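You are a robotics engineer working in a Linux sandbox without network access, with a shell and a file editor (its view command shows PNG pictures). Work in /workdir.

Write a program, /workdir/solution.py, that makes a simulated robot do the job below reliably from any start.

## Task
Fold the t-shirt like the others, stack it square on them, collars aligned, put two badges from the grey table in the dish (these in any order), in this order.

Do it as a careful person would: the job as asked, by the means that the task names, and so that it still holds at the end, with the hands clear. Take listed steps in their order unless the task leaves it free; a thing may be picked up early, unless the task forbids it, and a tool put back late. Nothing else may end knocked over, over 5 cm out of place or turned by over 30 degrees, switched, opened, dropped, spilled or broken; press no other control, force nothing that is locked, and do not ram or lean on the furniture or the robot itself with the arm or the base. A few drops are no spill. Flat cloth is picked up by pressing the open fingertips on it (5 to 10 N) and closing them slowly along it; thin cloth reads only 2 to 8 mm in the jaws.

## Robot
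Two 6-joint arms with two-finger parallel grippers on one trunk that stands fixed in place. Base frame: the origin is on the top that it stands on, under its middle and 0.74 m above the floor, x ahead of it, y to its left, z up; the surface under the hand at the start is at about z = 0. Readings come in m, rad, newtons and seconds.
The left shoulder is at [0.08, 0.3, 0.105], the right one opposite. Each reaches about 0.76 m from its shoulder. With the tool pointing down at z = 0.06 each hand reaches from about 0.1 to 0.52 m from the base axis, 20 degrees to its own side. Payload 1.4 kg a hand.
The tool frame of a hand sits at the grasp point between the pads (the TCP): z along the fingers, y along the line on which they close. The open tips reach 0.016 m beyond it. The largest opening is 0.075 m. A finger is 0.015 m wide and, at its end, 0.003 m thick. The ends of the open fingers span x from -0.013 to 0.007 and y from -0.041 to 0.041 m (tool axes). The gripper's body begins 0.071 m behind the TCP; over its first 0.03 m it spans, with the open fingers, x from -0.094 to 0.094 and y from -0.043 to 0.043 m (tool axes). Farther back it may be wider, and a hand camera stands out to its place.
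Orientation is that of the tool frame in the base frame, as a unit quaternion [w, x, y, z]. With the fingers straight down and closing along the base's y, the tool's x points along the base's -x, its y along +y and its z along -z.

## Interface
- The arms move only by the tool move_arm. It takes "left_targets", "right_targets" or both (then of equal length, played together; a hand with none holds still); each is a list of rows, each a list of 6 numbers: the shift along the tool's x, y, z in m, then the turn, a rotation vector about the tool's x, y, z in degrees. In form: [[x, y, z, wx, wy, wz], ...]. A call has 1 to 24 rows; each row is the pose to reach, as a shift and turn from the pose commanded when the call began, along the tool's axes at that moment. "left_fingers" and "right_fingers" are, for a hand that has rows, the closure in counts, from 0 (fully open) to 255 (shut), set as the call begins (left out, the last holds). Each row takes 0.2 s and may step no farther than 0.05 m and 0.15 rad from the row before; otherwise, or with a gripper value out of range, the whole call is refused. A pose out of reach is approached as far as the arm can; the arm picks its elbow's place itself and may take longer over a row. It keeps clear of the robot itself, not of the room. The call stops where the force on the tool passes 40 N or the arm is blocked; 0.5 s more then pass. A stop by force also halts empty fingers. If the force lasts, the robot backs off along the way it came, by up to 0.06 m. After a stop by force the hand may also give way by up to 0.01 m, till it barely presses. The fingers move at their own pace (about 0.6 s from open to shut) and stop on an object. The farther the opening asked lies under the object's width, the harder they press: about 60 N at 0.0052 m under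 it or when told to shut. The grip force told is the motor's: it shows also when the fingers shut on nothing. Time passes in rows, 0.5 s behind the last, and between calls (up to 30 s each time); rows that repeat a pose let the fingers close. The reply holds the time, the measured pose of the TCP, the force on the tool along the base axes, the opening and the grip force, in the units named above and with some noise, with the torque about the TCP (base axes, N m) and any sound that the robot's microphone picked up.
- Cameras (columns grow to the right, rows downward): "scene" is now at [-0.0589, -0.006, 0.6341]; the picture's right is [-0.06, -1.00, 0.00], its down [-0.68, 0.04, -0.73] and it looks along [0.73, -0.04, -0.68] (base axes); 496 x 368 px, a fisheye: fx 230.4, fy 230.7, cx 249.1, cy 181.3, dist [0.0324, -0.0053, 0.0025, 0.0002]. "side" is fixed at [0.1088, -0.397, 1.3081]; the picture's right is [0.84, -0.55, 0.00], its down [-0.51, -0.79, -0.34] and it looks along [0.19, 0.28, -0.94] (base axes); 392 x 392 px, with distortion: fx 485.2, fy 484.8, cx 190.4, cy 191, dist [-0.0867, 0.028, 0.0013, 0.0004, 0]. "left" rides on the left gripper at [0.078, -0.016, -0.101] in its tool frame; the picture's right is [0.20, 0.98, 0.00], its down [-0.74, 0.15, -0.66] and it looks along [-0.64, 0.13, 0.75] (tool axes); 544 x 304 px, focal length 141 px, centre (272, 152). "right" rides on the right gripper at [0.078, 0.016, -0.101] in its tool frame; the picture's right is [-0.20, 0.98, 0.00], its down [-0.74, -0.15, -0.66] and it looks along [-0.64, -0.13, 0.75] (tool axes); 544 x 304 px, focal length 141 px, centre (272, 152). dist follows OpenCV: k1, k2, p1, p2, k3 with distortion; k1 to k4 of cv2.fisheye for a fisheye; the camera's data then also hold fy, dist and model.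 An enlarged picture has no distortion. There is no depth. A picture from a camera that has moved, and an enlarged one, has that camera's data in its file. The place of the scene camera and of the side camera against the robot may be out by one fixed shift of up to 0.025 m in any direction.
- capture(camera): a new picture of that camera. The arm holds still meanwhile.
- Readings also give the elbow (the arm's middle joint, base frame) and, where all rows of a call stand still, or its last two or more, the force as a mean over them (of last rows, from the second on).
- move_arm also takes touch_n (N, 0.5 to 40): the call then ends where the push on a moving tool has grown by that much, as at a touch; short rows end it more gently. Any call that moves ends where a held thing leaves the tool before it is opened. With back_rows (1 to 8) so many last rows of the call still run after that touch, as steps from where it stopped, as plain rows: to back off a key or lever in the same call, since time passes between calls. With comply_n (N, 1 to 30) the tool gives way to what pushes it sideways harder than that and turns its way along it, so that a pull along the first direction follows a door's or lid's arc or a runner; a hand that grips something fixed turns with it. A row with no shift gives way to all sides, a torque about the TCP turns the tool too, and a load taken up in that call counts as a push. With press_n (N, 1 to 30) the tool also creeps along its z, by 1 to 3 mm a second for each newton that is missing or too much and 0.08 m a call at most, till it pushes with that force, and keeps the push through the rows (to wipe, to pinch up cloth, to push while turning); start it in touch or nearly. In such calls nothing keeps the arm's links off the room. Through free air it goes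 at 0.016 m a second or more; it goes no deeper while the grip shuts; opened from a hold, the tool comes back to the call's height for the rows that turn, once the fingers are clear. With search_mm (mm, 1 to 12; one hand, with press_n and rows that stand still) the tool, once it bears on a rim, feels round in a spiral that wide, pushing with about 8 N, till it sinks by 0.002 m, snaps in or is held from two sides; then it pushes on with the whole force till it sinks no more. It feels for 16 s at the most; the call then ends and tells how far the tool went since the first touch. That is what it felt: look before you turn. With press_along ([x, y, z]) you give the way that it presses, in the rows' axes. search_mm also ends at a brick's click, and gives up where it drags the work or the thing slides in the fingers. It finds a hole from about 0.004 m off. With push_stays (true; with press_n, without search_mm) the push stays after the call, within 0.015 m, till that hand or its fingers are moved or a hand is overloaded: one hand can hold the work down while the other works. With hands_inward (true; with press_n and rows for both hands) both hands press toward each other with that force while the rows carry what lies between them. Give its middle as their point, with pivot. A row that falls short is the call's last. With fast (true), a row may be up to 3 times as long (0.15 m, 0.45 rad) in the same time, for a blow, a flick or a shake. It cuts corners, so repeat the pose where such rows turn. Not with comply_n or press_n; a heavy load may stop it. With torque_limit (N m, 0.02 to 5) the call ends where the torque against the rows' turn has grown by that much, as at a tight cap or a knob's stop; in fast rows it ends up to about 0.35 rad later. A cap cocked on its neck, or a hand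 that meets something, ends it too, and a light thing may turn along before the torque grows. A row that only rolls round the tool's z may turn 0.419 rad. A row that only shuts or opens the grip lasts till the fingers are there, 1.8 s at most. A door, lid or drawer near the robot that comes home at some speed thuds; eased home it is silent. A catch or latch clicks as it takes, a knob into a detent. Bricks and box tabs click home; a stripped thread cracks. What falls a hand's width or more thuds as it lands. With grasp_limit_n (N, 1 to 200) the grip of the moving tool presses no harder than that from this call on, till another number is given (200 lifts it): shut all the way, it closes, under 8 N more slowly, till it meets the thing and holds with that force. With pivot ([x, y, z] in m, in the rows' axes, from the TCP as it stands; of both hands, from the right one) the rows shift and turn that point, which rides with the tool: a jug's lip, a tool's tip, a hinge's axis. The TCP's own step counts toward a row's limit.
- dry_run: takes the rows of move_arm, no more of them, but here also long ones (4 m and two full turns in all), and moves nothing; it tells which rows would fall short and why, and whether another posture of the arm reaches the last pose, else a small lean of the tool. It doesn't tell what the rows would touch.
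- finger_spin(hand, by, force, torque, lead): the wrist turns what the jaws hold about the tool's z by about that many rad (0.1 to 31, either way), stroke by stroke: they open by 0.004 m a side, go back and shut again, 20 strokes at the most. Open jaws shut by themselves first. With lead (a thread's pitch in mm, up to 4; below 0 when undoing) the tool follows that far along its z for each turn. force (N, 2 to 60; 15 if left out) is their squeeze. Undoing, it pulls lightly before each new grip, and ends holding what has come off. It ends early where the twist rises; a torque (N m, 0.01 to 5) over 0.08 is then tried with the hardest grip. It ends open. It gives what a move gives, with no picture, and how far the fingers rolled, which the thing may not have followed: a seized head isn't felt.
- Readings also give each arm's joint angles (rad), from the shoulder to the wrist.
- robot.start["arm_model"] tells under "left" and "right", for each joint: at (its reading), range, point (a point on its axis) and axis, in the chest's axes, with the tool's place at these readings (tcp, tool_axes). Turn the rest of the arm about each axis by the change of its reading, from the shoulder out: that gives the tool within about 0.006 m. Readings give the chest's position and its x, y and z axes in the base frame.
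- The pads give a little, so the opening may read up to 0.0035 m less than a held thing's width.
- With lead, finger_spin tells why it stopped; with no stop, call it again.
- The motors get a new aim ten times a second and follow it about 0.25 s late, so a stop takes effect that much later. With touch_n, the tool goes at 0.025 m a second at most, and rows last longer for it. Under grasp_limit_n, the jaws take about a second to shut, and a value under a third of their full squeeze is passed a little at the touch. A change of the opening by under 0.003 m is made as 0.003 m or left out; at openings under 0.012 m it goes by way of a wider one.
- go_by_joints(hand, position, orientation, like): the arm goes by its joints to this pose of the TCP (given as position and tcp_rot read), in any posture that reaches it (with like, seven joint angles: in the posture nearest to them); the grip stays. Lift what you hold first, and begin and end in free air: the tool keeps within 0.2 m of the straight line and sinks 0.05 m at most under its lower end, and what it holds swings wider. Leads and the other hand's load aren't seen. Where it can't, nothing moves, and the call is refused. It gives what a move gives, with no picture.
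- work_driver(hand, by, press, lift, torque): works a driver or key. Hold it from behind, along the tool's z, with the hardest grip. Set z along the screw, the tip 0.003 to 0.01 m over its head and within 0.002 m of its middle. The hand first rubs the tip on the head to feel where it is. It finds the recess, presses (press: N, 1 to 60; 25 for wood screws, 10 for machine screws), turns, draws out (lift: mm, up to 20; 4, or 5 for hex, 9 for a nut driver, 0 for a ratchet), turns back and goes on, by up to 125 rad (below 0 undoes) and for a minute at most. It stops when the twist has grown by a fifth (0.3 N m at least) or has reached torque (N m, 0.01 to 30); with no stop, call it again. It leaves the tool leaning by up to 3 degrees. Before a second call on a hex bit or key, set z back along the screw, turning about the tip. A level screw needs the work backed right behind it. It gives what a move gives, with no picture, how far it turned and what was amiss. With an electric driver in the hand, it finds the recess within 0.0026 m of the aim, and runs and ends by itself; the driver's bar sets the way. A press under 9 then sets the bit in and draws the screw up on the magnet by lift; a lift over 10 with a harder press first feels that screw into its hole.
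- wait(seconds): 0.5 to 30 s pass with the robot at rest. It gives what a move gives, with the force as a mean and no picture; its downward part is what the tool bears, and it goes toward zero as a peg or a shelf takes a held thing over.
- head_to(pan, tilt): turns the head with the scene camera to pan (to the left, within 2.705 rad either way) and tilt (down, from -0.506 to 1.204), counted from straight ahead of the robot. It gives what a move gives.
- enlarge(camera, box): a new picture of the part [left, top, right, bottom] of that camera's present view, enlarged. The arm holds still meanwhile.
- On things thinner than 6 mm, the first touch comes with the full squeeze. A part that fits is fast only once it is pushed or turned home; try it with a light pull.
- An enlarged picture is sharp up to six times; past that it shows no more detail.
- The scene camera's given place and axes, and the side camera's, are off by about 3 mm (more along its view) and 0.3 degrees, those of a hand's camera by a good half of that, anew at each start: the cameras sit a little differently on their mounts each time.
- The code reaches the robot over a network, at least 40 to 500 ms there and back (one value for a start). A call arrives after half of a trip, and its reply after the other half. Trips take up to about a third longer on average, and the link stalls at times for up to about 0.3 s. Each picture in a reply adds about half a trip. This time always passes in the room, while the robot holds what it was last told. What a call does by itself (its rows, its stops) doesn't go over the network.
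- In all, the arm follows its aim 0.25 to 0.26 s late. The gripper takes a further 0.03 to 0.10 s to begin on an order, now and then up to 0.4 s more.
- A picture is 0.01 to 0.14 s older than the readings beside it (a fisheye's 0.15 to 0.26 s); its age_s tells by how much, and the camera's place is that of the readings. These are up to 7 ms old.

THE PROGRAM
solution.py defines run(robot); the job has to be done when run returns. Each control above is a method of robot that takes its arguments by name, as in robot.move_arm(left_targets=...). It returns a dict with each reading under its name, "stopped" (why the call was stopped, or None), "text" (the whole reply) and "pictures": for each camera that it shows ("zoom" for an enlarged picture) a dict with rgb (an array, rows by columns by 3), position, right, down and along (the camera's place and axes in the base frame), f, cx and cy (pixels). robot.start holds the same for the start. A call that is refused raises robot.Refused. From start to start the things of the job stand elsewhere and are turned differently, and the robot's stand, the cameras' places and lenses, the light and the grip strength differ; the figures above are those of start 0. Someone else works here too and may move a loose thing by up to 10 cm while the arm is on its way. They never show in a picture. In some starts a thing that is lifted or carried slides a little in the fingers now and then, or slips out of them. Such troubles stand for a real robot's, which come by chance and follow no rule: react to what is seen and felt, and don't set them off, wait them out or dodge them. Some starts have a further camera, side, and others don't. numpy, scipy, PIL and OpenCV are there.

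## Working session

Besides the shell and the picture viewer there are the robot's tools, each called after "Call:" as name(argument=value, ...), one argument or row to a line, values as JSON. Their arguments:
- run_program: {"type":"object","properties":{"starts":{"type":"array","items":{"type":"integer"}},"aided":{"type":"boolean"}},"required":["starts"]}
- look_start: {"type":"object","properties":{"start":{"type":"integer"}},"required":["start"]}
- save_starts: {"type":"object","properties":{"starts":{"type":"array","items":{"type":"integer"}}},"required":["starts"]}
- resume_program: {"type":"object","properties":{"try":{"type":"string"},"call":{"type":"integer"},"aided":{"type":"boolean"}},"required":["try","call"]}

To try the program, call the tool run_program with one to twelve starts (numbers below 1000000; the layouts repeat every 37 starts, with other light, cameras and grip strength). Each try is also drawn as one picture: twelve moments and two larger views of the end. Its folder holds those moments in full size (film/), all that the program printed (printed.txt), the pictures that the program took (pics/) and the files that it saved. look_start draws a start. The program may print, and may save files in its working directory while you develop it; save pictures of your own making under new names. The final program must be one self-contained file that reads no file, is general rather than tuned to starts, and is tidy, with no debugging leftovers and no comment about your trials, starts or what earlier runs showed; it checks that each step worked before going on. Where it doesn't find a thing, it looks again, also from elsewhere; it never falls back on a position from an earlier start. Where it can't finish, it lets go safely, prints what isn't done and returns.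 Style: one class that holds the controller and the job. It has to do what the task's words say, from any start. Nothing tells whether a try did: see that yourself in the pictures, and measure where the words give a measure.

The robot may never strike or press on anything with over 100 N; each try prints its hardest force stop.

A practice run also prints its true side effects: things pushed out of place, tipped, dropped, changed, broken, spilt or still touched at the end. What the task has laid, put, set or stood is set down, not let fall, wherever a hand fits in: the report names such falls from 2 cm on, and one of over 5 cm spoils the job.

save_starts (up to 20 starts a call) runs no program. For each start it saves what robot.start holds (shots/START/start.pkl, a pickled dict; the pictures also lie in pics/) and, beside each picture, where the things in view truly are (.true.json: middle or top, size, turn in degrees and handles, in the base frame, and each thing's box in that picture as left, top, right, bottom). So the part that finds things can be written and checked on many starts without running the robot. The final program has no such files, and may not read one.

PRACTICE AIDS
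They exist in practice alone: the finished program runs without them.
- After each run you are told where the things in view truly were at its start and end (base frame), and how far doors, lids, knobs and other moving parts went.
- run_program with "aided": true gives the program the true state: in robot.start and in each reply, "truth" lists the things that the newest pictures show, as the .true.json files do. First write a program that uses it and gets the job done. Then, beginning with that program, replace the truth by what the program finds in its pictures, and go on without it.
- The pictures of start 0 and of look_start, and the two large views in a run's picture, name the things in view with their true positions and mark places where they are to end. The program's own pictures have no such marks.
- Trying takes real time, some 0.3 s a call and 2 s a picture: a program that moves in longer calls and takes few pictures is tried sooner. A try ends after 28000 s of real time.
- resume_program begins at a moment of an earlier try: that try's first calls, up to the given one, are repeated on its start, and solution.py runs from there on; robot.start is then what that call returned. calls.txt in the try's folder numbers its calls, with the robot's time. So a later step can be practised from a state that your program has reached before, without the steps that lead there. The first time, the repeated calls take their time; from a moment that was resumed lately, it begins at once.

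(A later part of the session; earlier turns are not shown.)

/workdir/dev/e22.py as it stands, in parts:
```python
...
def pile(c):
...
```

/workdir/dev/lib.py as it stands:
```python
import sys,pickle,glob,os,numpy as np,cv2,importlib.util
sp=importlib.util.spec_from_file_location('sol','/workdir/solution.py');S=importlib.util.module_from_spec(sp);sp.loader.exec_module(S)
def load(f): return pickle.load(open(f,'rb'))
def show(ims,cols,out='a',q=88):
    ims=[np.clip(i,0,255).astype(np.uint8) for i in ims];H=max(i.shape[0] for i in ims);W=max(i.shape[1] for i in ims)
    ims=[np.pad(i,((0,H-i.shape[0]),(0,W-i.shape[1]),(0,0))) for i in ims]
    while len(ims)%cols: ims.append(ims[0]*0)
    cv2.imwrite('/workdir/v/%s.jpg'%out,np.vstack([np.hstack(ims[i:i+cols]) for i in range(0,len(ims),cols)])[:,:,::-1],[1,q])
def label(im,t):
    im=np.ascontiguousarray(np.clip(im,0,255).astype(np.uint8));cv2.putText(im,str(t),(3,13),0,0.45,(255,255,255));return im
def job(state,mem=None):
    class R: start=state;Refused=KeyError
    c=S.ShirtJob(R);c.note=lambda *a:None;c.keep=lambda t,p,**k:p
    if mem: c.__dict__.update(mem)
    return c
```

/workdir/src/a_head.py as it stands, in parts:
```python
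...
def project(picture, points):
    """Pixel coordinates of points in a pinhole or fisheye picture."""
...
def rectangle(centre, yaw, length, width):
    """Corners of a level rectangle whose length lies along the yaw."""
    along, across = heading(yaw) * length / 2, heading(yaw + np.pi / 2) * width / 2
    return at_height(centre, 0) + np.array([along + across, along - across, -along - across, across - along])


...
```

Call:
run_program(
  starts=[34,20,2,9,1,13,21,26],
  aided=true,
)

```text
start 34: the program ran to its end; ended at 105 s after 77 calls; force stops 0; side effects: none; picture: runs/050_start34/film.png
truly, at the start (base frame, m): yellow t-shirt middle [0.311, -0.186, 0.022], its own corners (two of the hem, then the upper outer ends) [[0.364, -0.17, 0.003], [0.306, -0.191, 0.002], [0.287, -0.12, 0.001], [0.338, -0.306, 0.002]], the middle of its top edge [0.26, -0.214, 0.002], 22% lying open; badge middle [0.397, -0.503, 0.008], turned 148.0 degrees; badge dish top [0.072, -0.529, 0.004], turned 22.0 degrees; badge middle [0.393, -0.348, 0.008], turned 13.0 degrees; dish middle [0.072, -0.529, 0.015], turned 22.0 degrees; folded yellow t-shirt middle [0.264, 0.234, 0.052], turned 90.0 degrees; folded yellow t-shirt middle [0.256, 0.229, 0.031], turned 91.0 degrees; folded yellow t-shirt middle [0.264, 0.237, 0.01], turned 89.0 degrees; fire extinguisher middle [0.801, 0.359, 0.07], turned 0.0 degrees
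truly, at the end (base frame, m): yellow t-shirt middle [0.311, -0.186, 0.022], its own corners (two of the hem, then the upper outer ends) [[0.364, -0.17, 0.003], [0.306, -0.191, 0.002], [0.287, -0.12, 0.001], [0.338, -0.306, 0.002]], the middle of its top edge [0.26, -0.214, 0.002], 22% lying open; badge middle [0.397, -0.503, 0.008], turned 148.0 degrees; badge dish top [0.072, -0.529, 0.004], turned 22.0 degrees; badge middle [0.393, -0.348, 0.008], turned 13.0 degrees; folded yellow t-shirt middle [0.283, 0.223, 0.052], turned 94.0 degrees; folded yellow t-shirt middle [0.282, 0.218, 0.031], turned 96.0 degrees; folded yellow t-shirt middle [0.293, 0.218, 0.01], turned 96.0 degrees; dish middle [0.072, -0.529, 0.015], turned 22.0 degrees
shift_pile: the arm would come too near the wall

start 20: the program ran to its end; ended at 178 s after 109 calls; force stops 0; side effects: none; picture: runs/050_start20/film.png
truly, at the start (base frame, m): yellow t-shirt middle [0.289, -0.139, 0.022], its own corners (two of the hem, then the upper outer ends) [[0.34, -0.116, 0.003], [0.285, -0.145, 0.002], [0.257, -0.077, 0.001], [0.332, -0.254, 0.002]], the middle of its top edge [0.243, -0.174, 0.002], 22% lying open; badge middle [0.285, -0.534, 0.008], turned -165.0 degrees; badge dish top [0.104, -0.546, 0.004], turned -5.0 degrees; badge middle [0.455, -0.304, 0.008], turned -90.0 degrees; dish middle [0.104, -0.546, 0.015], turned -5.0 degrees; folded yellow t-shirt middle [0.292, 0.211, 0.052], turned 90.0 degrees; folded yellow t-shirt middle [0.284, 0.205, 0.031], turned 92.0 degrees; folded yellow t-shirt middle [0.292, 0.213, 0.01], turned 89.0 degrees; fire extinguisher middle [0.751, 0.409, 0.07], turned 0.0 degrees
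truly, at the end (base frame, m): yellow t-shirt middle [0.289, -0.139, 0.022], its own corners (two of the hem, then the upper outer ends) [[0.34, -0.116, 0.003], [0.285, -0.145, 0.002], [0.257, -0.077, 0.001], [0.332, -0.254, 0.002]], the middle of its top edge [0.243, -0.174, 0.002], 22% lying open; badge middle [0.434, -0.381, 0.008], turned 176.0 degrees; badge dish top [0.104, -0.546, 0.004], turned -5.0 degrees; badge middle [0.285, -0.534, 0.008], turned -165.0 degrees; folded yellow t-shirt middle [0.297, 0.212, 0.052], turned 85.0 degrees; folded yellow t-shirt middle [0.298, 0.219, 0.031], turned 86.0 degrees; folded yellow t-shirt middle [0.307, 0.217, 0.01], turned 87.0 degrees

start 2: the program ran to its end; ended at 182 s after 111 calls; force stops 3, the hardest at 40 N; side effects: shirt pile was pushed out of place; picture: runs/050_start2/film.png
truly, at the start (base frame, m): yellow t-shirt middle [0.424, -0.139, 0.022], its own corners (two of the hem, then the upper outer ends) [[0.479, -0.13, 0.003], [0.419, -0.143, 0.002], [0.409, -0.07, 0.001], [0.436, -0.261, 0.002]], the middle of its top edge [0.371, -0.16, 0.002], 22% lying open; badge middle [0.214, -0.575, 0.008], turned -122.0 degrees; badge dish top [0.007, -0.527, 0.004], turned 41.0 degrees; badge middle [0.539, -0.418, 0.008], turned 176.0 degrees; folded yellow t-shirt middle [0.382, 0.147, 0.052], turned 79.0 degrees; folded yellow t-shirt middle [0.376, 0.15, 0.031], turned 80.0 degrees; dish middle [0.007, -0.527, 0.015], turned 41.0 degrees; folded yellow t-shirt middle [0.383, 0.154, 0.01], turned 78.0 degrees
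truly, at the end (base frame, m): yellow t-shirt middle [0.424, -0.139, 0.022], its own corners (two of the hem, then the upper outer ends) [[0.479, -0.13, 0.003], [0.419, -0.143, 0.002], [0.409, -0.07, 0.001], [0.436, -0.261, 0.002]], the middle of its top edge [0.371, -0.16, 0.002], 22% lying open; badge middle [0.214, -0.575, 0.008], turned -122.0 degrees; badge dish top [0.007, -0.527, 0.004], turned 41.0 degrees; badge middle [0.539, -0.418, 0.008], turned 176.0 degrees; folded yellow t-shirt middle [0.368, 0.299, 0.052], turned 115.0 degrees; folded yellow t-shirt middle [0.361, 0.302, 0.031], turned 114.0 degrees; folded yellow t-shirt middle [0.36, 0.3, 0.01], turned 113.0 degrees
shift_pile: the fingers came down on the pile
shift_pile: the fingers came down on the pile
shift_pile: the fingers came down on the pile

start 9: the program ran to its end; ended at 131 s after 86 calls; force stops 0; side effects: none; picture: runs/050_start9/film.png
truly, at the start (base frame, m): yellow t-shirt middle [0.399, -0.103, 0.022], its own corners (two of the hem, then the upper outer ends) [[0.452, -0.084, 0.003], [0.395, -0.108, 0.002], [0.372, -0.038, 0.001], [0.432, -0.221, 0.002]], the middle of its top edge [0.35, -0.133, 0.002], 22% lying open; badge middle [0.154, -0.676, 0.008], turned 17.0 degrees; badge dish top [0.039, -0.483, 0.004], turned 168.0 degrees; badge middle [0.428, -0.451, 0.008], turned -17.0 degrees; folded yellow t-shirt middle [0.4, 0.265, 0.052], turned 58.0 degrees; folded yellow t-shirt middle [0.395, 0.26, 0.031], turned 59.0 degrees; folded yellow t-shirt middle [0.403, 0.262, 0.01], turned 57.0 degrees; dish middle [0.039, -0.483, 0.015], turned 168.0 degrees
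truly, at the end (base frame, m): yellow t-shirt middle [0.399, -0.103, 0.022], its own corners (two of the hem, then the upper outer ends) [[0.452, -0.084, 0.003], [0.395, -0.108, 0.002], [0.372, -0.038, 0.001], [0.432, -0.221, 0.002]], the middle of its top edge [0.35, -0.133, 0.002], 22% lying open; badge middle [0.154, -0.676, 0.008], turned 17.0 degrees; badge dish top [0.039, -0.483, 0.004], turned 168.0 degrees; badge middle [0.428, -0.451, 0.008], turned -17.0 degrees; folded yellow t-shirt middle [0.418, 0.268, 0.052], turned 66.0 degrees; folded yellow t-shirt middle [0.415, 0.271, 0.031], turned 66.0 degrees; folded yellow t-shirt middle [0.409, 0.272, 0.01], turned 70.0 degrees; dish middle [0.039, -0.483, 0.015], turned 168.0 degrees

start 1: the program ran to its end; ended at 304 s after 171 calls; force stops 0; side effects: shirt pile was pushed out of place; picture: runs/050_start1/film.png
truly, at the start (base frame, m): yellow t-shirt middle [0.327, 0.207, 0.022], its own corners (two of the hem, then the upper outer ends) [[0.366, 0.247, 0.003], [0.325, 0.2, 0.002], [0.274, 0.253, 0.001], [0.409, 0.115, 0.001]], the middle of its top edge [0.296, 0.158, 0.002], 21% lying open; badge middle [0.219, -0.21, 0.008], turned 29.0 degrees; badge dish top [0.24, -0.051, 0.004], turned -53.0 degrees; badge middle [0.348, -0.262, 0.008], turned 105.0 degrees; dish middle [0.24, -0.051, 0.015], turned -53.0 degrees; folded yellow t-shirt middle [0.286, 0.646, 0.052], turned 63.0 degrees; folded yellow t-shirt middle [0.281, 0.64, 0.031], turned 64.0 degrees; folded yellow t-shirt middle [0.289, 0.643, 0.01], turned 62.0 degrees
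truly, at the end (base frame, m): yellow t-shirt middle [0.37, 0.036, 0.014], its own corners (two of the hem, then the upper outer ends) [[0.392, 0.08, 0.002], [0.395, 0.089, 0.002], [0.301, 0.137, 0.001], [0.255, -0.191, 0.009]], the middle of its top edge [0.353, 0.037, 0.002], 40% lying open; badge middle [0.377, -0.278, 0.008], turned 177.0 degrees; badge dish top [0.244, -0.055, 0.011], turned -54.0 degrees; badge middle [0.468, -0.276, 0.008], turned -3.0 degrees; folded yellow t-shirt middle [0.338, 0.399, 0.052], turned 141.0 degrees; folded yellow t-shirt middle [0.33, 0.402, 0.031], turned 140.0 degrees; folded yellow t-shirt middle [0.332, 0.406, 0.01], turned 140.0 degrees; dish middle [0.243, -0.055, 0.022], turned -54.0 degrees
shift_pile: the fingers came down on the pile
shift_pile: the fingers came down on the pile
shift_pile: the fingers came down on the pile

start 13: the program ran to its end; ended at 292 s after 181 calls; force stops 2, the hardest at 40 N; side effects: badge dish was pushed out of place; picture: runs/050_start13/film.png
truly, at the start (base frame, m): yellow t-shirt middle [0.327, 0.248, 0.022], its own corners (two of the hem, then the upper outer ends) [[0.378, 0.27, 0.003], [0.322, 0.243, 0.002], [0.296, 0.311, 0.001], [0.367, 0.132, 0.002]], the middle of its top edge [0.28, 0.215, 0.002], 22% lying open; badge middle [0.489, -0.145, 0.008], turned -15.0 degrees; badge dish top [0.331, 0.026, 0.004], turned -179.0 degrees; badge middle [0.461, 0.058, 0.008], turned 19.0 degrees; dish middle [0.331, 0.026, 0.015], turned -179.0 degrees; folded yellow t-shirt middle [0.37, 0.605, 0.031], turned 93.0 degrees; folded yellow t-shirt middle [0.377, 0.612, 0.052], turned 92.0 degrees; folded yellow t-shirt middle [0.376,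 0.613, 0.01], turned 90.0 degrees
truly, at the end (base frame, m): yellow t-shirt middle [0.327, 0.096, 0.013], its own corners (two of the hem, then the upper outer ends) [[0.341, 0.102, 0.027], [0.429, 0.182, 0.022], [0.512, 0.106, 0.004], [0.309, 0.005, 0.001]], the middle of its top edge [0.425, 0.081, 0.018], 30% lying open; badge middle [0.459, -0.277, 0.008], turned -1.0 degrees; badge dish top [0.326, 0.033, 0.016], turned -180.0 degrees; badge middle [0.367, -0.241, 0.008], turned -2.0 degrees; folded yellow t-shirt middle [0.377, 0.588, 0.052], turned 94.0 degrees; folded yellow t-shirt middle [0.369, 0.589, 0.031], turned 93.0 degrees; folded yellow t-shirt middle [0.374, 0.588, 0.01], turned 95.0 degrees; dish middle [0.326, 0.031, 0.027], turned -180.0 degrees
shift_pile: the arm stopped: stopped in row 15 (left hand): the force on the tool passed its limit at 40 N (the readings are from after the stop); the commanded pose is now the measured one
shift_pile: the arm stopped: stopped in row 9 (left hand): the force on the tool passed its limit at 40 N (the readings are from after the stop); the commanded pose is now the measured one

start 21: the program ran to its end; ended at 448 s after 245 calls; force stops 1, the hardest at 40 N; side effects: shirt pile was pushed out of place; picture: runs/050_start21/film.png
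truly, at the start (base frame, m): yellow t-shirt middle [0.235, -0.192, 0.022], its own corners (two of the hem, then the upper outer ends) [[0.188, -0.221, 0.003], [0.238, -0.186, 0.002], [0.275, -0.249, 0.001], [0.177, -0.083, 0.002]], the middle of its top edge [0.276, -0.151, 0.002], 22% lying open; badge middle [0.112, 0.069, 0.008], turned 140.0 degrees; badge dish top [0.434, 0.166, 0.004], turned 101.0 degrees; badge middle [0.278, 0.271, 0.008], turned 132.0 degrees; dish middle [0.434, 0.166, 0.015], turned 101.0 degrees; folded yellow t-shirt middle [0.175, -0.559, 0.052], turned -71.0 degrees; folded yellow t-shirt middle [0.179, -0.554, 0.031], turned -70.0 degrees; folded yellow t-shirt middle [0.176, -0.559, 0.01], turned -72.0 degrees
truly, at the end (base frame, m): yellow t-shirt middle [0.325, 0.043, 0.016], its own corners (two of the hem, then the upper outer ends) [[0.221, 0.045, 0.013], [0.44, -0.079, 0.005], [0.427, -0.109, 0.001], [0.245, 0.183, 0.004]], the middle of its top edge [0.314, -0.042, 0.002], 33% lying open; badge middle [0.384, 0.279, 0.008], turned 179.0 degrees; badge dish top [0.442, 0.158, 0.004], turned 98.0 degrees; badge middle [0.476, 0.278, 0.008], turned 176.0 degrees; folded yellow t-shirt middle [0.204, -0.653, 0.052], turned -37.0 degrees; folded yellow t-shirt middle [0.203, -0.654, 0.031], turned -36.0 degrees; folded yellow t-shirt middle [0.21, -0.652, 0.01], turned -32.0 degrees
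return_pile: the arm stopped: stopped in row 18 (right hand): the arm was blocked (forearm on something outside); the commanded pose is now the measured one
return_pile: the arm stopped: stopped in row 18 (right hand): the force on the tool passed its limit at 40 N (the readings are from after the stop); the commanded pose is now the measured one
return_pile: the arm stopped: stopped in row 18 (right hand): the arm was blocked; the commanded pose is now the measured one

start 26: the program ran to its end; ended at 324 s after 210 calls; force stops 2, the hardest at 40 N; side effects: shirt pile was pushed out of place; picture: runs/050_start26/film.png
truly, at the start (base frame, m): yellow t-shirt middle [0.23, -0.252, 0.022], its own corners (two of the hem, then the upper outer ends) [[0.184, -0.284, 0.003], [0.233, -0.245, 0.002], [0.273, -0.307, 0.001], [0.166, -0.147, 0.002]], the middle of its top edge [0.268, -0.209, 0.002], 22% lying open; badge middle [0.155, 0.149, 0.008], turned -168.0 degrees; badge dish top [0.481, 0.26, 0.004], turned 132.0 degrees; badge middle [0.153, 0.057, 0.008], turned -4.0 degrees; dish middle [0.481, 0.26, 0.015], turned 132.0 degrees; folded yellow t-shirt middle [0.258, -0.571, 0.052], turned -78.0 degrees; folded yellow t-shirt middle [0.263, -0.561, 0.031], turned -77.0 degrees; folded yellow t-shirt middle [0.26, -0.567, 0.01], turned -79.0 degrees
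truly, at the end (base frame, m): yellow t-shirt middle [0.333, 0.093, 0.019], its own corners (two of the hem, then the upper outer ends) [[0.298, 0.058, 0.031], [0.4, -0.017, 0.021], [0.429, -0.041, 0.011], [0.259, 0.191, 0.001]], the middle of its top edge [0.321, -0.003, 0.019], 26% lying open; badge middle [0.371, 0.28, 0.008], turned 178.0 degrees; badge dish top [0.463, 0.259, 0.013], turned 135.0 degrees; badge middle [0.295, 0.222, 0.008], turned 1.0 degrees; folded yellow t-shirt middle [0.281, -0.502, 0.052], turned 15.0 degrees; folded yellow t-shirt middle [0.275, -0.497, 0.031], turned 14.0 degrees; folded yellow t-shirt middle [0.276, -0.517, 0.01], turned 2.0 degrees; dish middle [0.464, 0.259, 0.024], turned 135.0 degrees
shift_pile: the arm stopped: stopped in row 4 (right hand): the force on the tool passed its limit at 40 N (the readings are from after the stop); the commanded pose is now the measured one
shift_pile: the arm stopped: stopped in row 4 (right hand): the force on the tool passed its limit at 40 N (the readings are from after the stop); the commanded pose is now the measured one
shift_pile: the fingers came down on the pile
```

```bash
cd /workdir/runs; for s in 2 1 13 21 26 34; do echo == $s; grep -E "pile seen|push|FAIL|banned|stop|short |touched|FETCH|RETURN" 050_start$s/log.txt | awk '/FETCH/{f=1} f' | cut -c1-175 | sed -E 's/^\[[ 0-9]+\|[ 0-9]+\|/[/; s/\[\(([-0-9., ]+)\), \([-0-9., ]+\), \(([-0-9., ]+)\)\]/T(\1)(\2)/; s/ gap.*//; s/the arm stopped: stopped in//' | uniq -f1 | grep -v touched | head -24; done
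```

```text
== 2
[ 41] FETCH
[ 42] pile seen [0.283, 0.293, 0.031] 1.0 T(0.279, 0.291, 0.03)(0.278, 0.293, 0.03)
[ 43] push 44 2 [0.008, -0.059, 0.27] 6.927 [[-0.27, -0.13], [0.1, 0.0]]
[ 50] pile seen [0.298, 0.235, 0.413] 1.0 T(0.292, 0.238, 0.35)(0.294, 0.234, 0.38)
[ 51] push 2 3 [0.08, 0.003, 0.08] 4.439 [[0.1, 0.0], [0.22, 0.0]]
[ 58] pile seen [0.377, 0.281, 0.567] 0.975 T(0.368, 0.285, 0.49)(0.375, 0.282, 0.54)
[ 59] push 23 0 [0.001, 0.02, -0.12] 3.783 [[0.1, 0.0], [0.1, 0.0]]
[ 66] pile seen [0.37, 0.299, 0.469] 0.95 T(0.36, 0.3, 0.4)(0.368, 0.299, 0.44)
[ 67] push 47 3 [-0.019, -0.077, -0.48] 2.448 [[-0.17, -0.29], [0.1, 0.0]]
[ 69] stop l p[0.356, 0.408, 0.102] f[0.1, -3.6, 2.0]
[ 70] stop l p[0.355, 0.407, 0.1] f[-1.1, -0.5, -1.6]
[ 71] stop l p[0.356, 0.407, 0.091] f[-0.5, -1.2, -1.7]
[ 72] FAIL shift_pile the fingers came down on the pile
[ 79] pile seen [0.37, 0.3, 0.47] 0.925 T(0.36, 0.3, 0.4)(0.368, 0.299, 0.44)
[ 80] push 47 3 [-0.019, -0.077, -0.48] 2.441 [[-0.17, -0.29], [0.1, 0.0]]
[ 82] stop l p[0.356, 0.408, 0.105] f[-2.9, -4.7, 0.5]
[ 83] stop l p[0.356, 0.408, 0.099] f[-2.0, -1.5, -1.2]
[ 84] stop l p[0.355, 0.408, 0.086] f[-1.5, -1.9, -1.4]
[ 85] FAIL shift_pile the fingers came down on the pile
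[ 92] pile seen [0.37, 0.299, 0.472] 0.95 T(0.36, 0.3, 0.4)(0.368, 0.299, 0.44)
[ 93] push 47 3 [-0.019, -0.077, -0.48] 2.439 [[-0.17, -0.29], [0.1, 0.0]]
[ 95] stop l p[0.356, 0.408, 0.101] f[-2.1, -5.2, 1.9]
[ 96] stop l p[0.356, 0.408, 0.098] f[-2.0, -2.3, -1.9]
[ 97] stop l p[0.355, 0.407, 0.092] f[-0.5, -1.4, -1.9]
== 1
[ 94] FETCH
[ 99] pile seen [0.291, 0.643, -0.465] 1.0 []
[100] push 46 10 [0.125, -0.162, 1.32] 5.103 [[-0.39, -0.01], [0.1, 0.0]]
[109] pile seen [0.336, 0.404, 0.909] 1.0 []
[110] push 47 3 [-0.019, -0.077, -0.48] 3.861 [[0.1, 0.0], [0.1, 0.0]]
[113] stop l p[0.266, 0.511, 0.057] f[-1.6, -3.0, 0.3]
[114] stop l p[0.266, 0.511, 0.056] f[-2.0, 1.2, 3.2]
[115] FAIL shift_pile the fingers came down on the pile
[125] pile seen [0.338, 0.403, 0.914] 1.0 []
[126] push 47 3 [-0.019, -0.077, -0.48] 3.916 [[0.1, 0.0], [0.1, 0.0]]
[129] stop l p[0.267, 0.509, 0.057] f[-3.9, -2.3, 1.9]
[130] stop l p[0.267, 0.508, 0.056] f[-2.2, -2.7, 0.4]
[131] FAIL shift_pile the fingers came down on the pile
[141] pile seen [0.339, 0.401, 0.919] 0.95 []
[142] push 47 3 [-0.019, -0.077, -0.48] 4.004 [[0.1, 0.0], [0.1, 0.0]]
[145] stop l p[0.267, 0.506, 0.057] f[-2.8, -1.7, 0.9]
[146] stop l p[0.267, 0.506, 0.057] f[-3.0, -2.4, 1.1]
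[147] FAIL shift_pile the fingers came down on the pile
== 13
[ 80] FETCH
[ 85] pile seen [0.381, 0.612, 0.034] 1.0 []
[ 86] push 37 14 [-0.0, -0.3, 0.0] 3.924 [[-0.34, -0.27], [0.1, 0.0]]
[ 90] stop l p[0.401, 0.508, 0.039] f[2.9, 2.6, 3.4]
[ 90] FAIL shift_pile  row 15 (left hand): the force on the tool passed its limit at 40 N (the readings are from after the stop); the co
[100] pile seen [0.424, 0.391, 0.27] 0.65 []
[101] push 19 3 [0.01, 0.079, -0.256] 3.364 [[0.1, 0.0], [0.1, 0.0]]
[110] pile seen [0.418, 0.463, -0.0] 0.95 []
[111] push 39 6 [-0.01, -0.14, -0.14] 2.857 [[-0.09, -0.12], [0.1, 0.0]]
[115] stop l p[0.444, 0.493, 0.04] f[1.2, 1.9, 3.5]
[115] FAIL shift_pile  row 9 (left hand): the force on the tool passed its limit at 40 N (the readings are from after the stop); the com
[125] pile seen [0.426, 0.392, 0.037] 0.9 []
[126] push 41 3 [-0.006, -0.08, -0.16] 3.647 [[0.0, 0.0], [0.1, 0.0]]
[133] pile seen [0.42, 0.304, -0.148] 0.925 T(0.415, 0.317, -0.12)(0.416, 0.3, -0.17)
[134] push 26 0 [-0.02, -0.0, 0.02] 2.671 [[-0.29, 0.04], [-0.15, 0.02]]
[141] pile seen [0.401, 0.312, -0.155] 0.95 T(0.398, 0.324, -0.14)(0.394, 0.308, -0.21)
[141] RETURN
[142] pile seen [0.401, 0.311, -0.172] 0.975 T(0.398, 0.324, -0.14)(0.394, 0.308, -0.21)
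[143] push 16 8 [-0.032, 0.176, 0.36] 3.372 [[0.1, 0.0], [0.1, 0.0]]
[152] pile seen [0.397, 0.483, 0.143] 1.0 []
[153] push 13 5 [0.0, 0.12, 0.0] 2.09 [[0.1, 0.0], [0.1, 0.0]]
[162] pile seen [0.38, 0.59, 0.084] 1.0 []
== 21
[ 80] FETCH
[ 85] pile seen [0.167, 0.56, 2.801] 1.0 []
[ 86] push 35 9 [-0.155, 0.106, -1.2] 5.059 [[0.1, 0.0], [0.1, 0.0]]
[ 95] pile seen [0.313, 0.422, 2.21] 1.0 []
[ 96] push 11 5 [0.11, -0.041, -0.72] 4.585 [[0.1, 0.0], [0.22, 0.0]]
[105] pile seen [0.266, 0.541, 1.788] 0.975 []
[106] push 35 2 [-0.059, 0.011, -0.36] 3.767 [[-0.01, -0.1], [0.0, 0.0]]
[115] pile seen [0.268, 0.488, 1.505] 1.0 []
[116] push 31 0 [-0.02, 0.001, -0.064] 3.697 [[0.0, 0.0], [0.1, 0.0]]
[125] pile seen [0.266, 0.476, 1.482] 1.0 []
[126] push 47 5 [-0.041, -0.11, -0.72] 3.592 [[0.1, 0.0], [0.1, 0.0]]
[135] pile seen [0.364, 0.428, 0.838] 1.0 []
[136] push 23 0 [0.001, 0.02, -0.12] 3.024 [[0.1, 0.0], [0.1, 0.0]]
[145] pile seen [0.356, 0.443, 0.687] 0.975 []
[146] push 47 5 [-0.041, -0.11, -0.72] 2.021 [[0.1, 0.0], [0.1, 0.0]]
[155] pile seen [0.394, 0.343, 0.154] 0.8 []
[156] push 45 1 [-0.004, -0.04, -0.18] 1.649 [[0.1, 0.0], [0.1, 0.0]]
[163] pile seen [0.397, 0.315, -0.082] 0.825 T(0.394, 0.31, 0.03)(0.394, 0.308, -0.14)
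[163] RETURN
[164] pile seen [0.397, 0.314, -0.067] 0.825 T(0.394, 0.31, 0.03)(0.394, 0.308, -0.14)
[165] push 22 8 [-0.088, 0.147, 1.08] 5.186 [[0.1, 0.0], [0.1, 0.0]]
[174] pile seen [0.314, 0.471, 0.93] 1.0 []
[175] push 34 3 [-0.077, -0.019, 0.48] 4.27 [[-0.05, -0.02], [0.1, 0.0]]
[184] pile seen [0.279, 0.405, 1.247] 0.8 []
== 26
[ 80] FETCH
[ 85] pile seen [0.254, 0.576, 2.929] 0.975 []
[ 86] push 35 7 [-0.137, 0.071, -0.96] 5.447 [[0.1, 0.0], [0.0, 0.0]]
[ 95] pile seen [0.385, 0.477, 2.089] 0.775 []
[ 96] push 23 5 [0.041, 0.11, -0.72] 5.161 [[-0.34, -0.01], [0.1, 0.0]]
[105] pile seen [0.267, 0.449, 1.518] 0.875 []
[106] push 5 1 [0.04, -0.002, -0.08] 3.759 [[0.1, 0.0], [0.1, 0.0]]
[115] pile seen [0.27, 0.497, 1.451] 0.85 []
[116] push 47 12 [-0.165, -0.167, -1.56] 3.287 [[0.1, 0.0], [0.1, 0.0]]
[119] stop l p[0.154, 0.553, 0.04] f[-2.2, 2.8, 0.6]
[120] stop l p[0.175, 0.557, 0.04] f[0.0, -3.0, 3.6]
[120] FAIL shift_pile  row 4 (right hand): the force on the tool passed its limit at 40 N (the readings are from after the stop); the co
[130] pile seen [0.29, 0.5, 1.432] 0.85 []
[131] push 23 0 [0.001, 0.02, -0.12] 3.386 [[0.1, 0.0], [0.1, 0.0]]
[140] pile seen [0.273, 0.501, 1.355] 0.825 []
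[141] push 47 11 [-0.145, -0.165, -1.44] 2.268 [[0.1, 0.0], [0.1, 0.0]]
[144] stop l p[0.163, 0.568, 0.04] f[-1.3, 2.6, 1.9]
[145] stop l p[0.189, 0.57, 0.039] f[-2.4, 1.5, 4.7]
[145] FAIL shift_pile  row 4 (right hand): the force on the tool passed its limit at 40 N (the readings are from after the stop); the co
[155] pile seen [0.295, 0.5, 1.317] 0.8 []
[156] push 15 0 [0.0, 0.02, -0.02] 3.446 [[0.1, 0.0], [0.1, 0.0]]
[165] pile seen [0.286, 0.509, 1.308] 0.775 []
[166] push 47 11 [-0.145, -0.165, -1.44] 2.708 [[0.1, 0.0], [0.1, 0.0]]
[169] stop l p[0.182, 0.582, 0.04] f[-1.1, 3.3, 0.4]
== 34
[ 20] FETCH
[ 21] pile seen [0.268, 0.235, 0.021] 1.0 T(0.264, 0.237, -0.02)(0.264, 0.234, 0.0)
[ 22] push 42 1 [0.003, -0.04, 0.128] 11.513 [[-0.2, 0.0], [0.1, 0.0]]
[ 26] FAIL shift_pile the arm would come too near the wall
[ 33] pile seen [0.274, 0.188, 0.185] 1.0 T(0.266, 0.186, 0.14)(0.27, 0.187, 0.14)
[ 34] push 20 0 [-0.001, 0.02, 0.09] 9.599 [[0.1, 0.0], [0.1, 0.0]]
[ 41] pile seen [0.271, 0.21, 0.231] 1.0 T(0.264, 0.204, 0.19)(0.267, 0.209, 0.19)
[ 41] banned 6 7.733 2.58 times; it has an f, cx and cy of its own
[ 42] push 8 1 [0.04, 0.004, 0.18] 8.539 [[0.1, 0.0], [0.1, 0.0]]
[ 49] pile seen [0.32, 0.215, 0.282] 0.95 T(0.311, 0.211, 0.24)(0.318, 0.215, 0.26)
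[ 50] push 0 4 [0.1, 0.0, 0.0] 4.345 [[0.1, 0.03], [0.16, 0.14]]
[ 57] pile seen [0.426, 0.246, 0.217] 0.975 T(0.418, 0.239, 0.21)(0.423, 0.245, 0.21)
[ 58] push 35 1 [-0.04, 0.005, -0.24] 2.562 [[-0.33, -0.05], [-0.1, 0.0]]
[ 65] pile seen [0.387, 0.24, 0.042] 0.95 T(0.385, 0.238, 0.05)(0.383, 0.239, 0.02)
[ 65] RETURN
[ 66] pile seen [0.387, 0.241, 0.064] 0.975 T(0.385, 0.238, 0.05)(0.383, 0.239, 0.02)
[ 67] push 25 4 [-0.1, -0.0, 0.0] 2.935 [[-0.15, -0.03], [0.1, 0.0]]
[ 74] pile seen [0.287, 0.224, 0.078] 0.8 T(0.293, 0.218, 0.1)(0.283, 0.223, 0.07)
```

```bash
cd /workdir/dev; cat > pv.py <<'E'
# pv.py run start:callindex... : pile pictures with the fitted box and the truth
from lib import *
ims=[]
for a in sys.argv[2:]:
    s,k=a.split(':');fs=sorted(glob.glob('/workdir/runs/%s_start%s/k*_pile.pkl'%(sys.argv[1],s)),key=lambda f:int(os.path.basename(f)[1:].split('_')[0]))
    f=fs[int(k)];pic,st,mem,_=load(f);im=np.ascontiguousarray(pic['rgb']).copy();c=job(st,mem)
    for z in (0,0.062):
        q=S.project(pic,S.rectangle(c.pile,c.pile[2],0.228,0.195)+z*S.Z);cv2.polylines(im,[q.astype(np.int32)],True,(255,0,0),1)
    ims.append(label(cv2.resize(im,None,fx=420/im.shape[0],fy=420/im.shape[0]),a+' '+os.path.basename(f)[:3]))
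show(ims,4,'a')
E
python3 pv.py 050 1:-1 13:-11 13:-8 26:-1 21:-1 2:-1 34:-1 21:-5; grep -E "touched|stop" ../runs/050_start1/log.txt | tail -2 | cut -c1-200; cat ../runs/050_start1/printed.txt | head; tail -12 ../runs/050_start21/log.txt | cut -c1-200 | grep -E "push|stop|pile"
```

```text
[  268|  354|146] stop l p[0.267, 0.506, 0.057] f[-3.0, -2.4, 1.1] gap0.0750
[  268|  354|146] touched l p[0.267, 0.506, 0.057] f[-3.0, -2.4, 1.1] gap0.0750
shift_pile: the fingers came down on the pile
shift_pile: the fingers came down on the pile
shift_pile: the fingers came down on the pile
[  376|  499|207] push 27 10 [-0.218, 0.024, -0.22] 4.213 [[-0.12, -0.2], [0.1, 0.0]]
[  389|  501|208] stop l p[0.168, 0.746, 0.136] f[0.1, -5.3, 2.0] gap0.0751
[  389|  501|208] FAIL return_pile the arm stopped: stopped in row 18 (right hand): the force on the tool passed its limit at 40 N (the readings are from after the stop); the commanded pose is now the
[  402|  510|218] pile seen [0.201, 0.654, 2.188] 0.95 []
[  402|  522|219] push 27 10 [-0.218, 0.024, -0.22] 4.241 [[-0.12, -0.2], [0.1, 0.0]]
[  415|  524|220] stop l p[0.147, 0.738, 0.134] f[6.5, 2.1, 4.5] gap0.0751
[  415|  524|220] FAIL return_pile the arm stopped: stopped in row 18 (right hand): the arm was blocked; the commanded pose is now the measured one
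[  421|  528|225] failed the arm stopped: stopped in row 18 (right hand): the arm was blocked; the commanded pose is now the measured one
```

View /workdir/v/a.jpg

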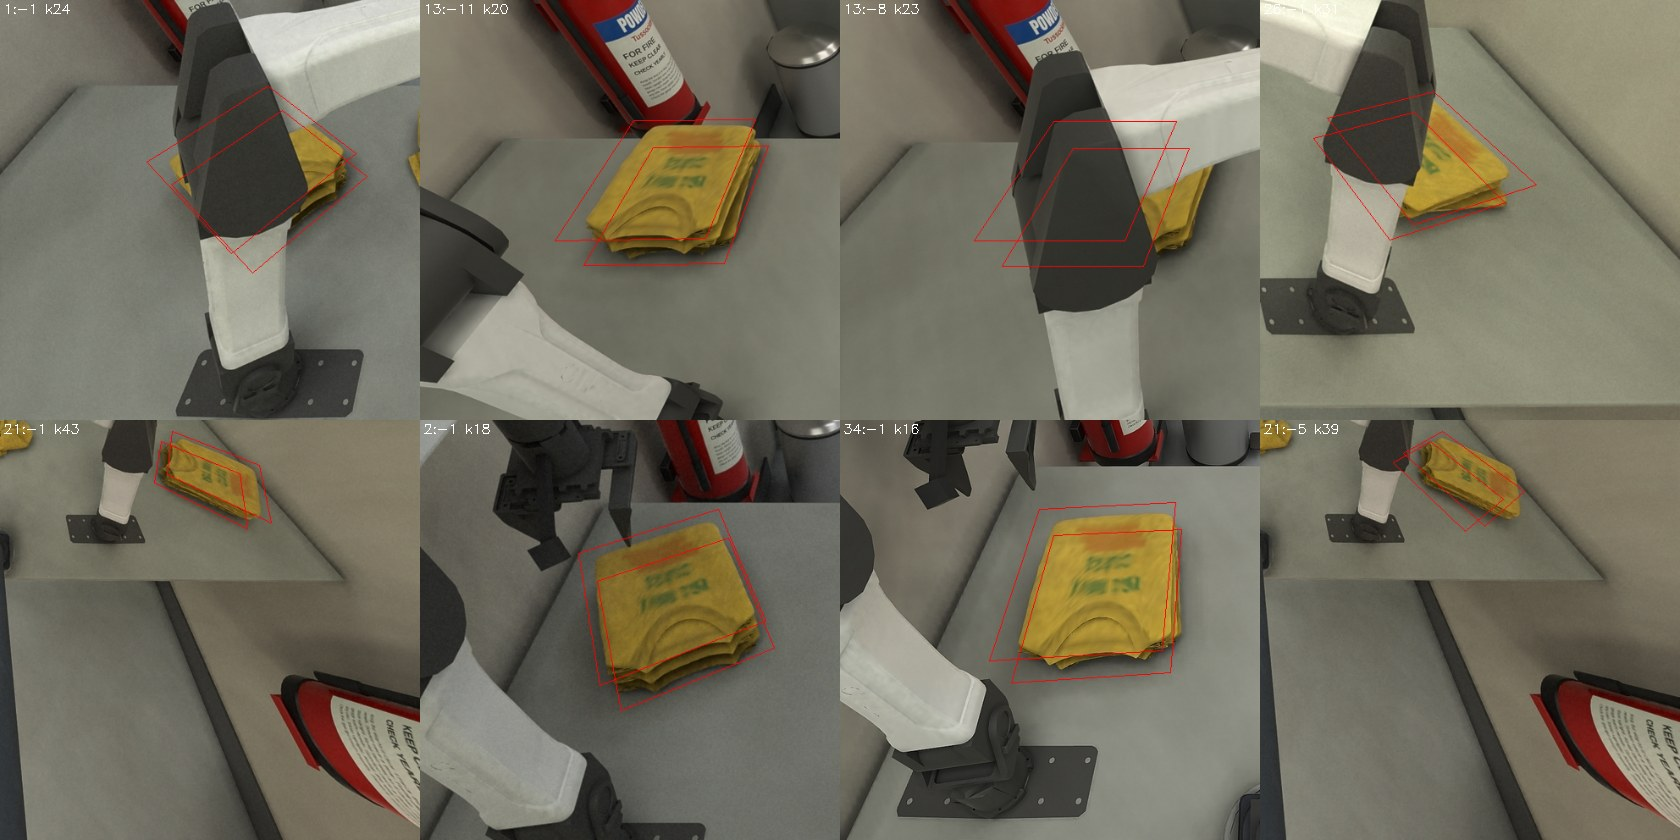

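```bash
cd /workdir; ls; ls src dev; wc -l src/*.py; cat src/build.sh
```

```text
__pycache__
dev
pics
runs
shots
solution.py
src
start0
v
dev:
cal.py
core.py
e1.py
e10.py
e11.py
e12.py
e13.py
e14.py
e15.py
e16.py
e17.py
e18.py
e19.py
e2.py
e20.py
e21.py
e22.py
e23.py
e24.py
e25.py
e3.py
e4.py
e5.py
e6.py
e7.py
e8.py
e9.py
ed.py
edges.py
fake.py
geo.py
heap.py
hemp.py
last.sh
lay.py
layouts.pkl
lib.py
m.py
mont.py
mont2.py
o.py
p1.py
p10.py
p2.py
p3.py
p4.py
p5.py
p6.py
p7.py
p8.py
p9.py
pick.py
pv.py
reach.py
res.py
seq.py
summ.py
summ2.py
t2.py
t_acc.py
t_badge.py
t_body.py
t_body2.py
t_fit.py
t_fit2.py
t_flow.py
t_hem.py
t_ik.py
t_lay.py
t_mdp.py
t_p0.py
t_pile.py
t_plan.py
t_plan2.py
t_plan3.py
t_pr.py
t_print.py
t_push.py
t_r2.py
t_rigid.py
t_tpl.py
t_wall.py
x11.py
x15.py
x9.py

src:
a_head.py
b_motion.py
build.sh
c_vision.py
d_things.py
dev_tail.py
e_pile.py
f_cloth.py
g_unfold.py
h_fold.py
x1.py
x2.py
x3.py
x4.py
x5.py
x_survey.py
xr.py
  355 src/a_head.py
  297 src/b_motion.py
  115 src/c_vision.py
  167 src/d_things.py
   35 src/dev_tail.py
  123 src/e_pile.py
   84 src/f_cloth.py
  274 src/g_unfold.py
  223 src/h_fold.py
    8 src/x1.py
   18 src/x2.py
    5 src/x3.py
    3 src/x4.py
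   14 src/x5.py
   19 src/x_survey.py
    6 src/xr.py
 1746 total
#!/bin/bash
# build.sh experiment  -> development solution.py
cd /workdir/src; cat a_head.py b_motion.py $(ls [c-h]_*.py 2>/dev/null) dev_tail.py $1 > /workdir/solution.py; python3 -m py_compile /workdir/solution.py
```

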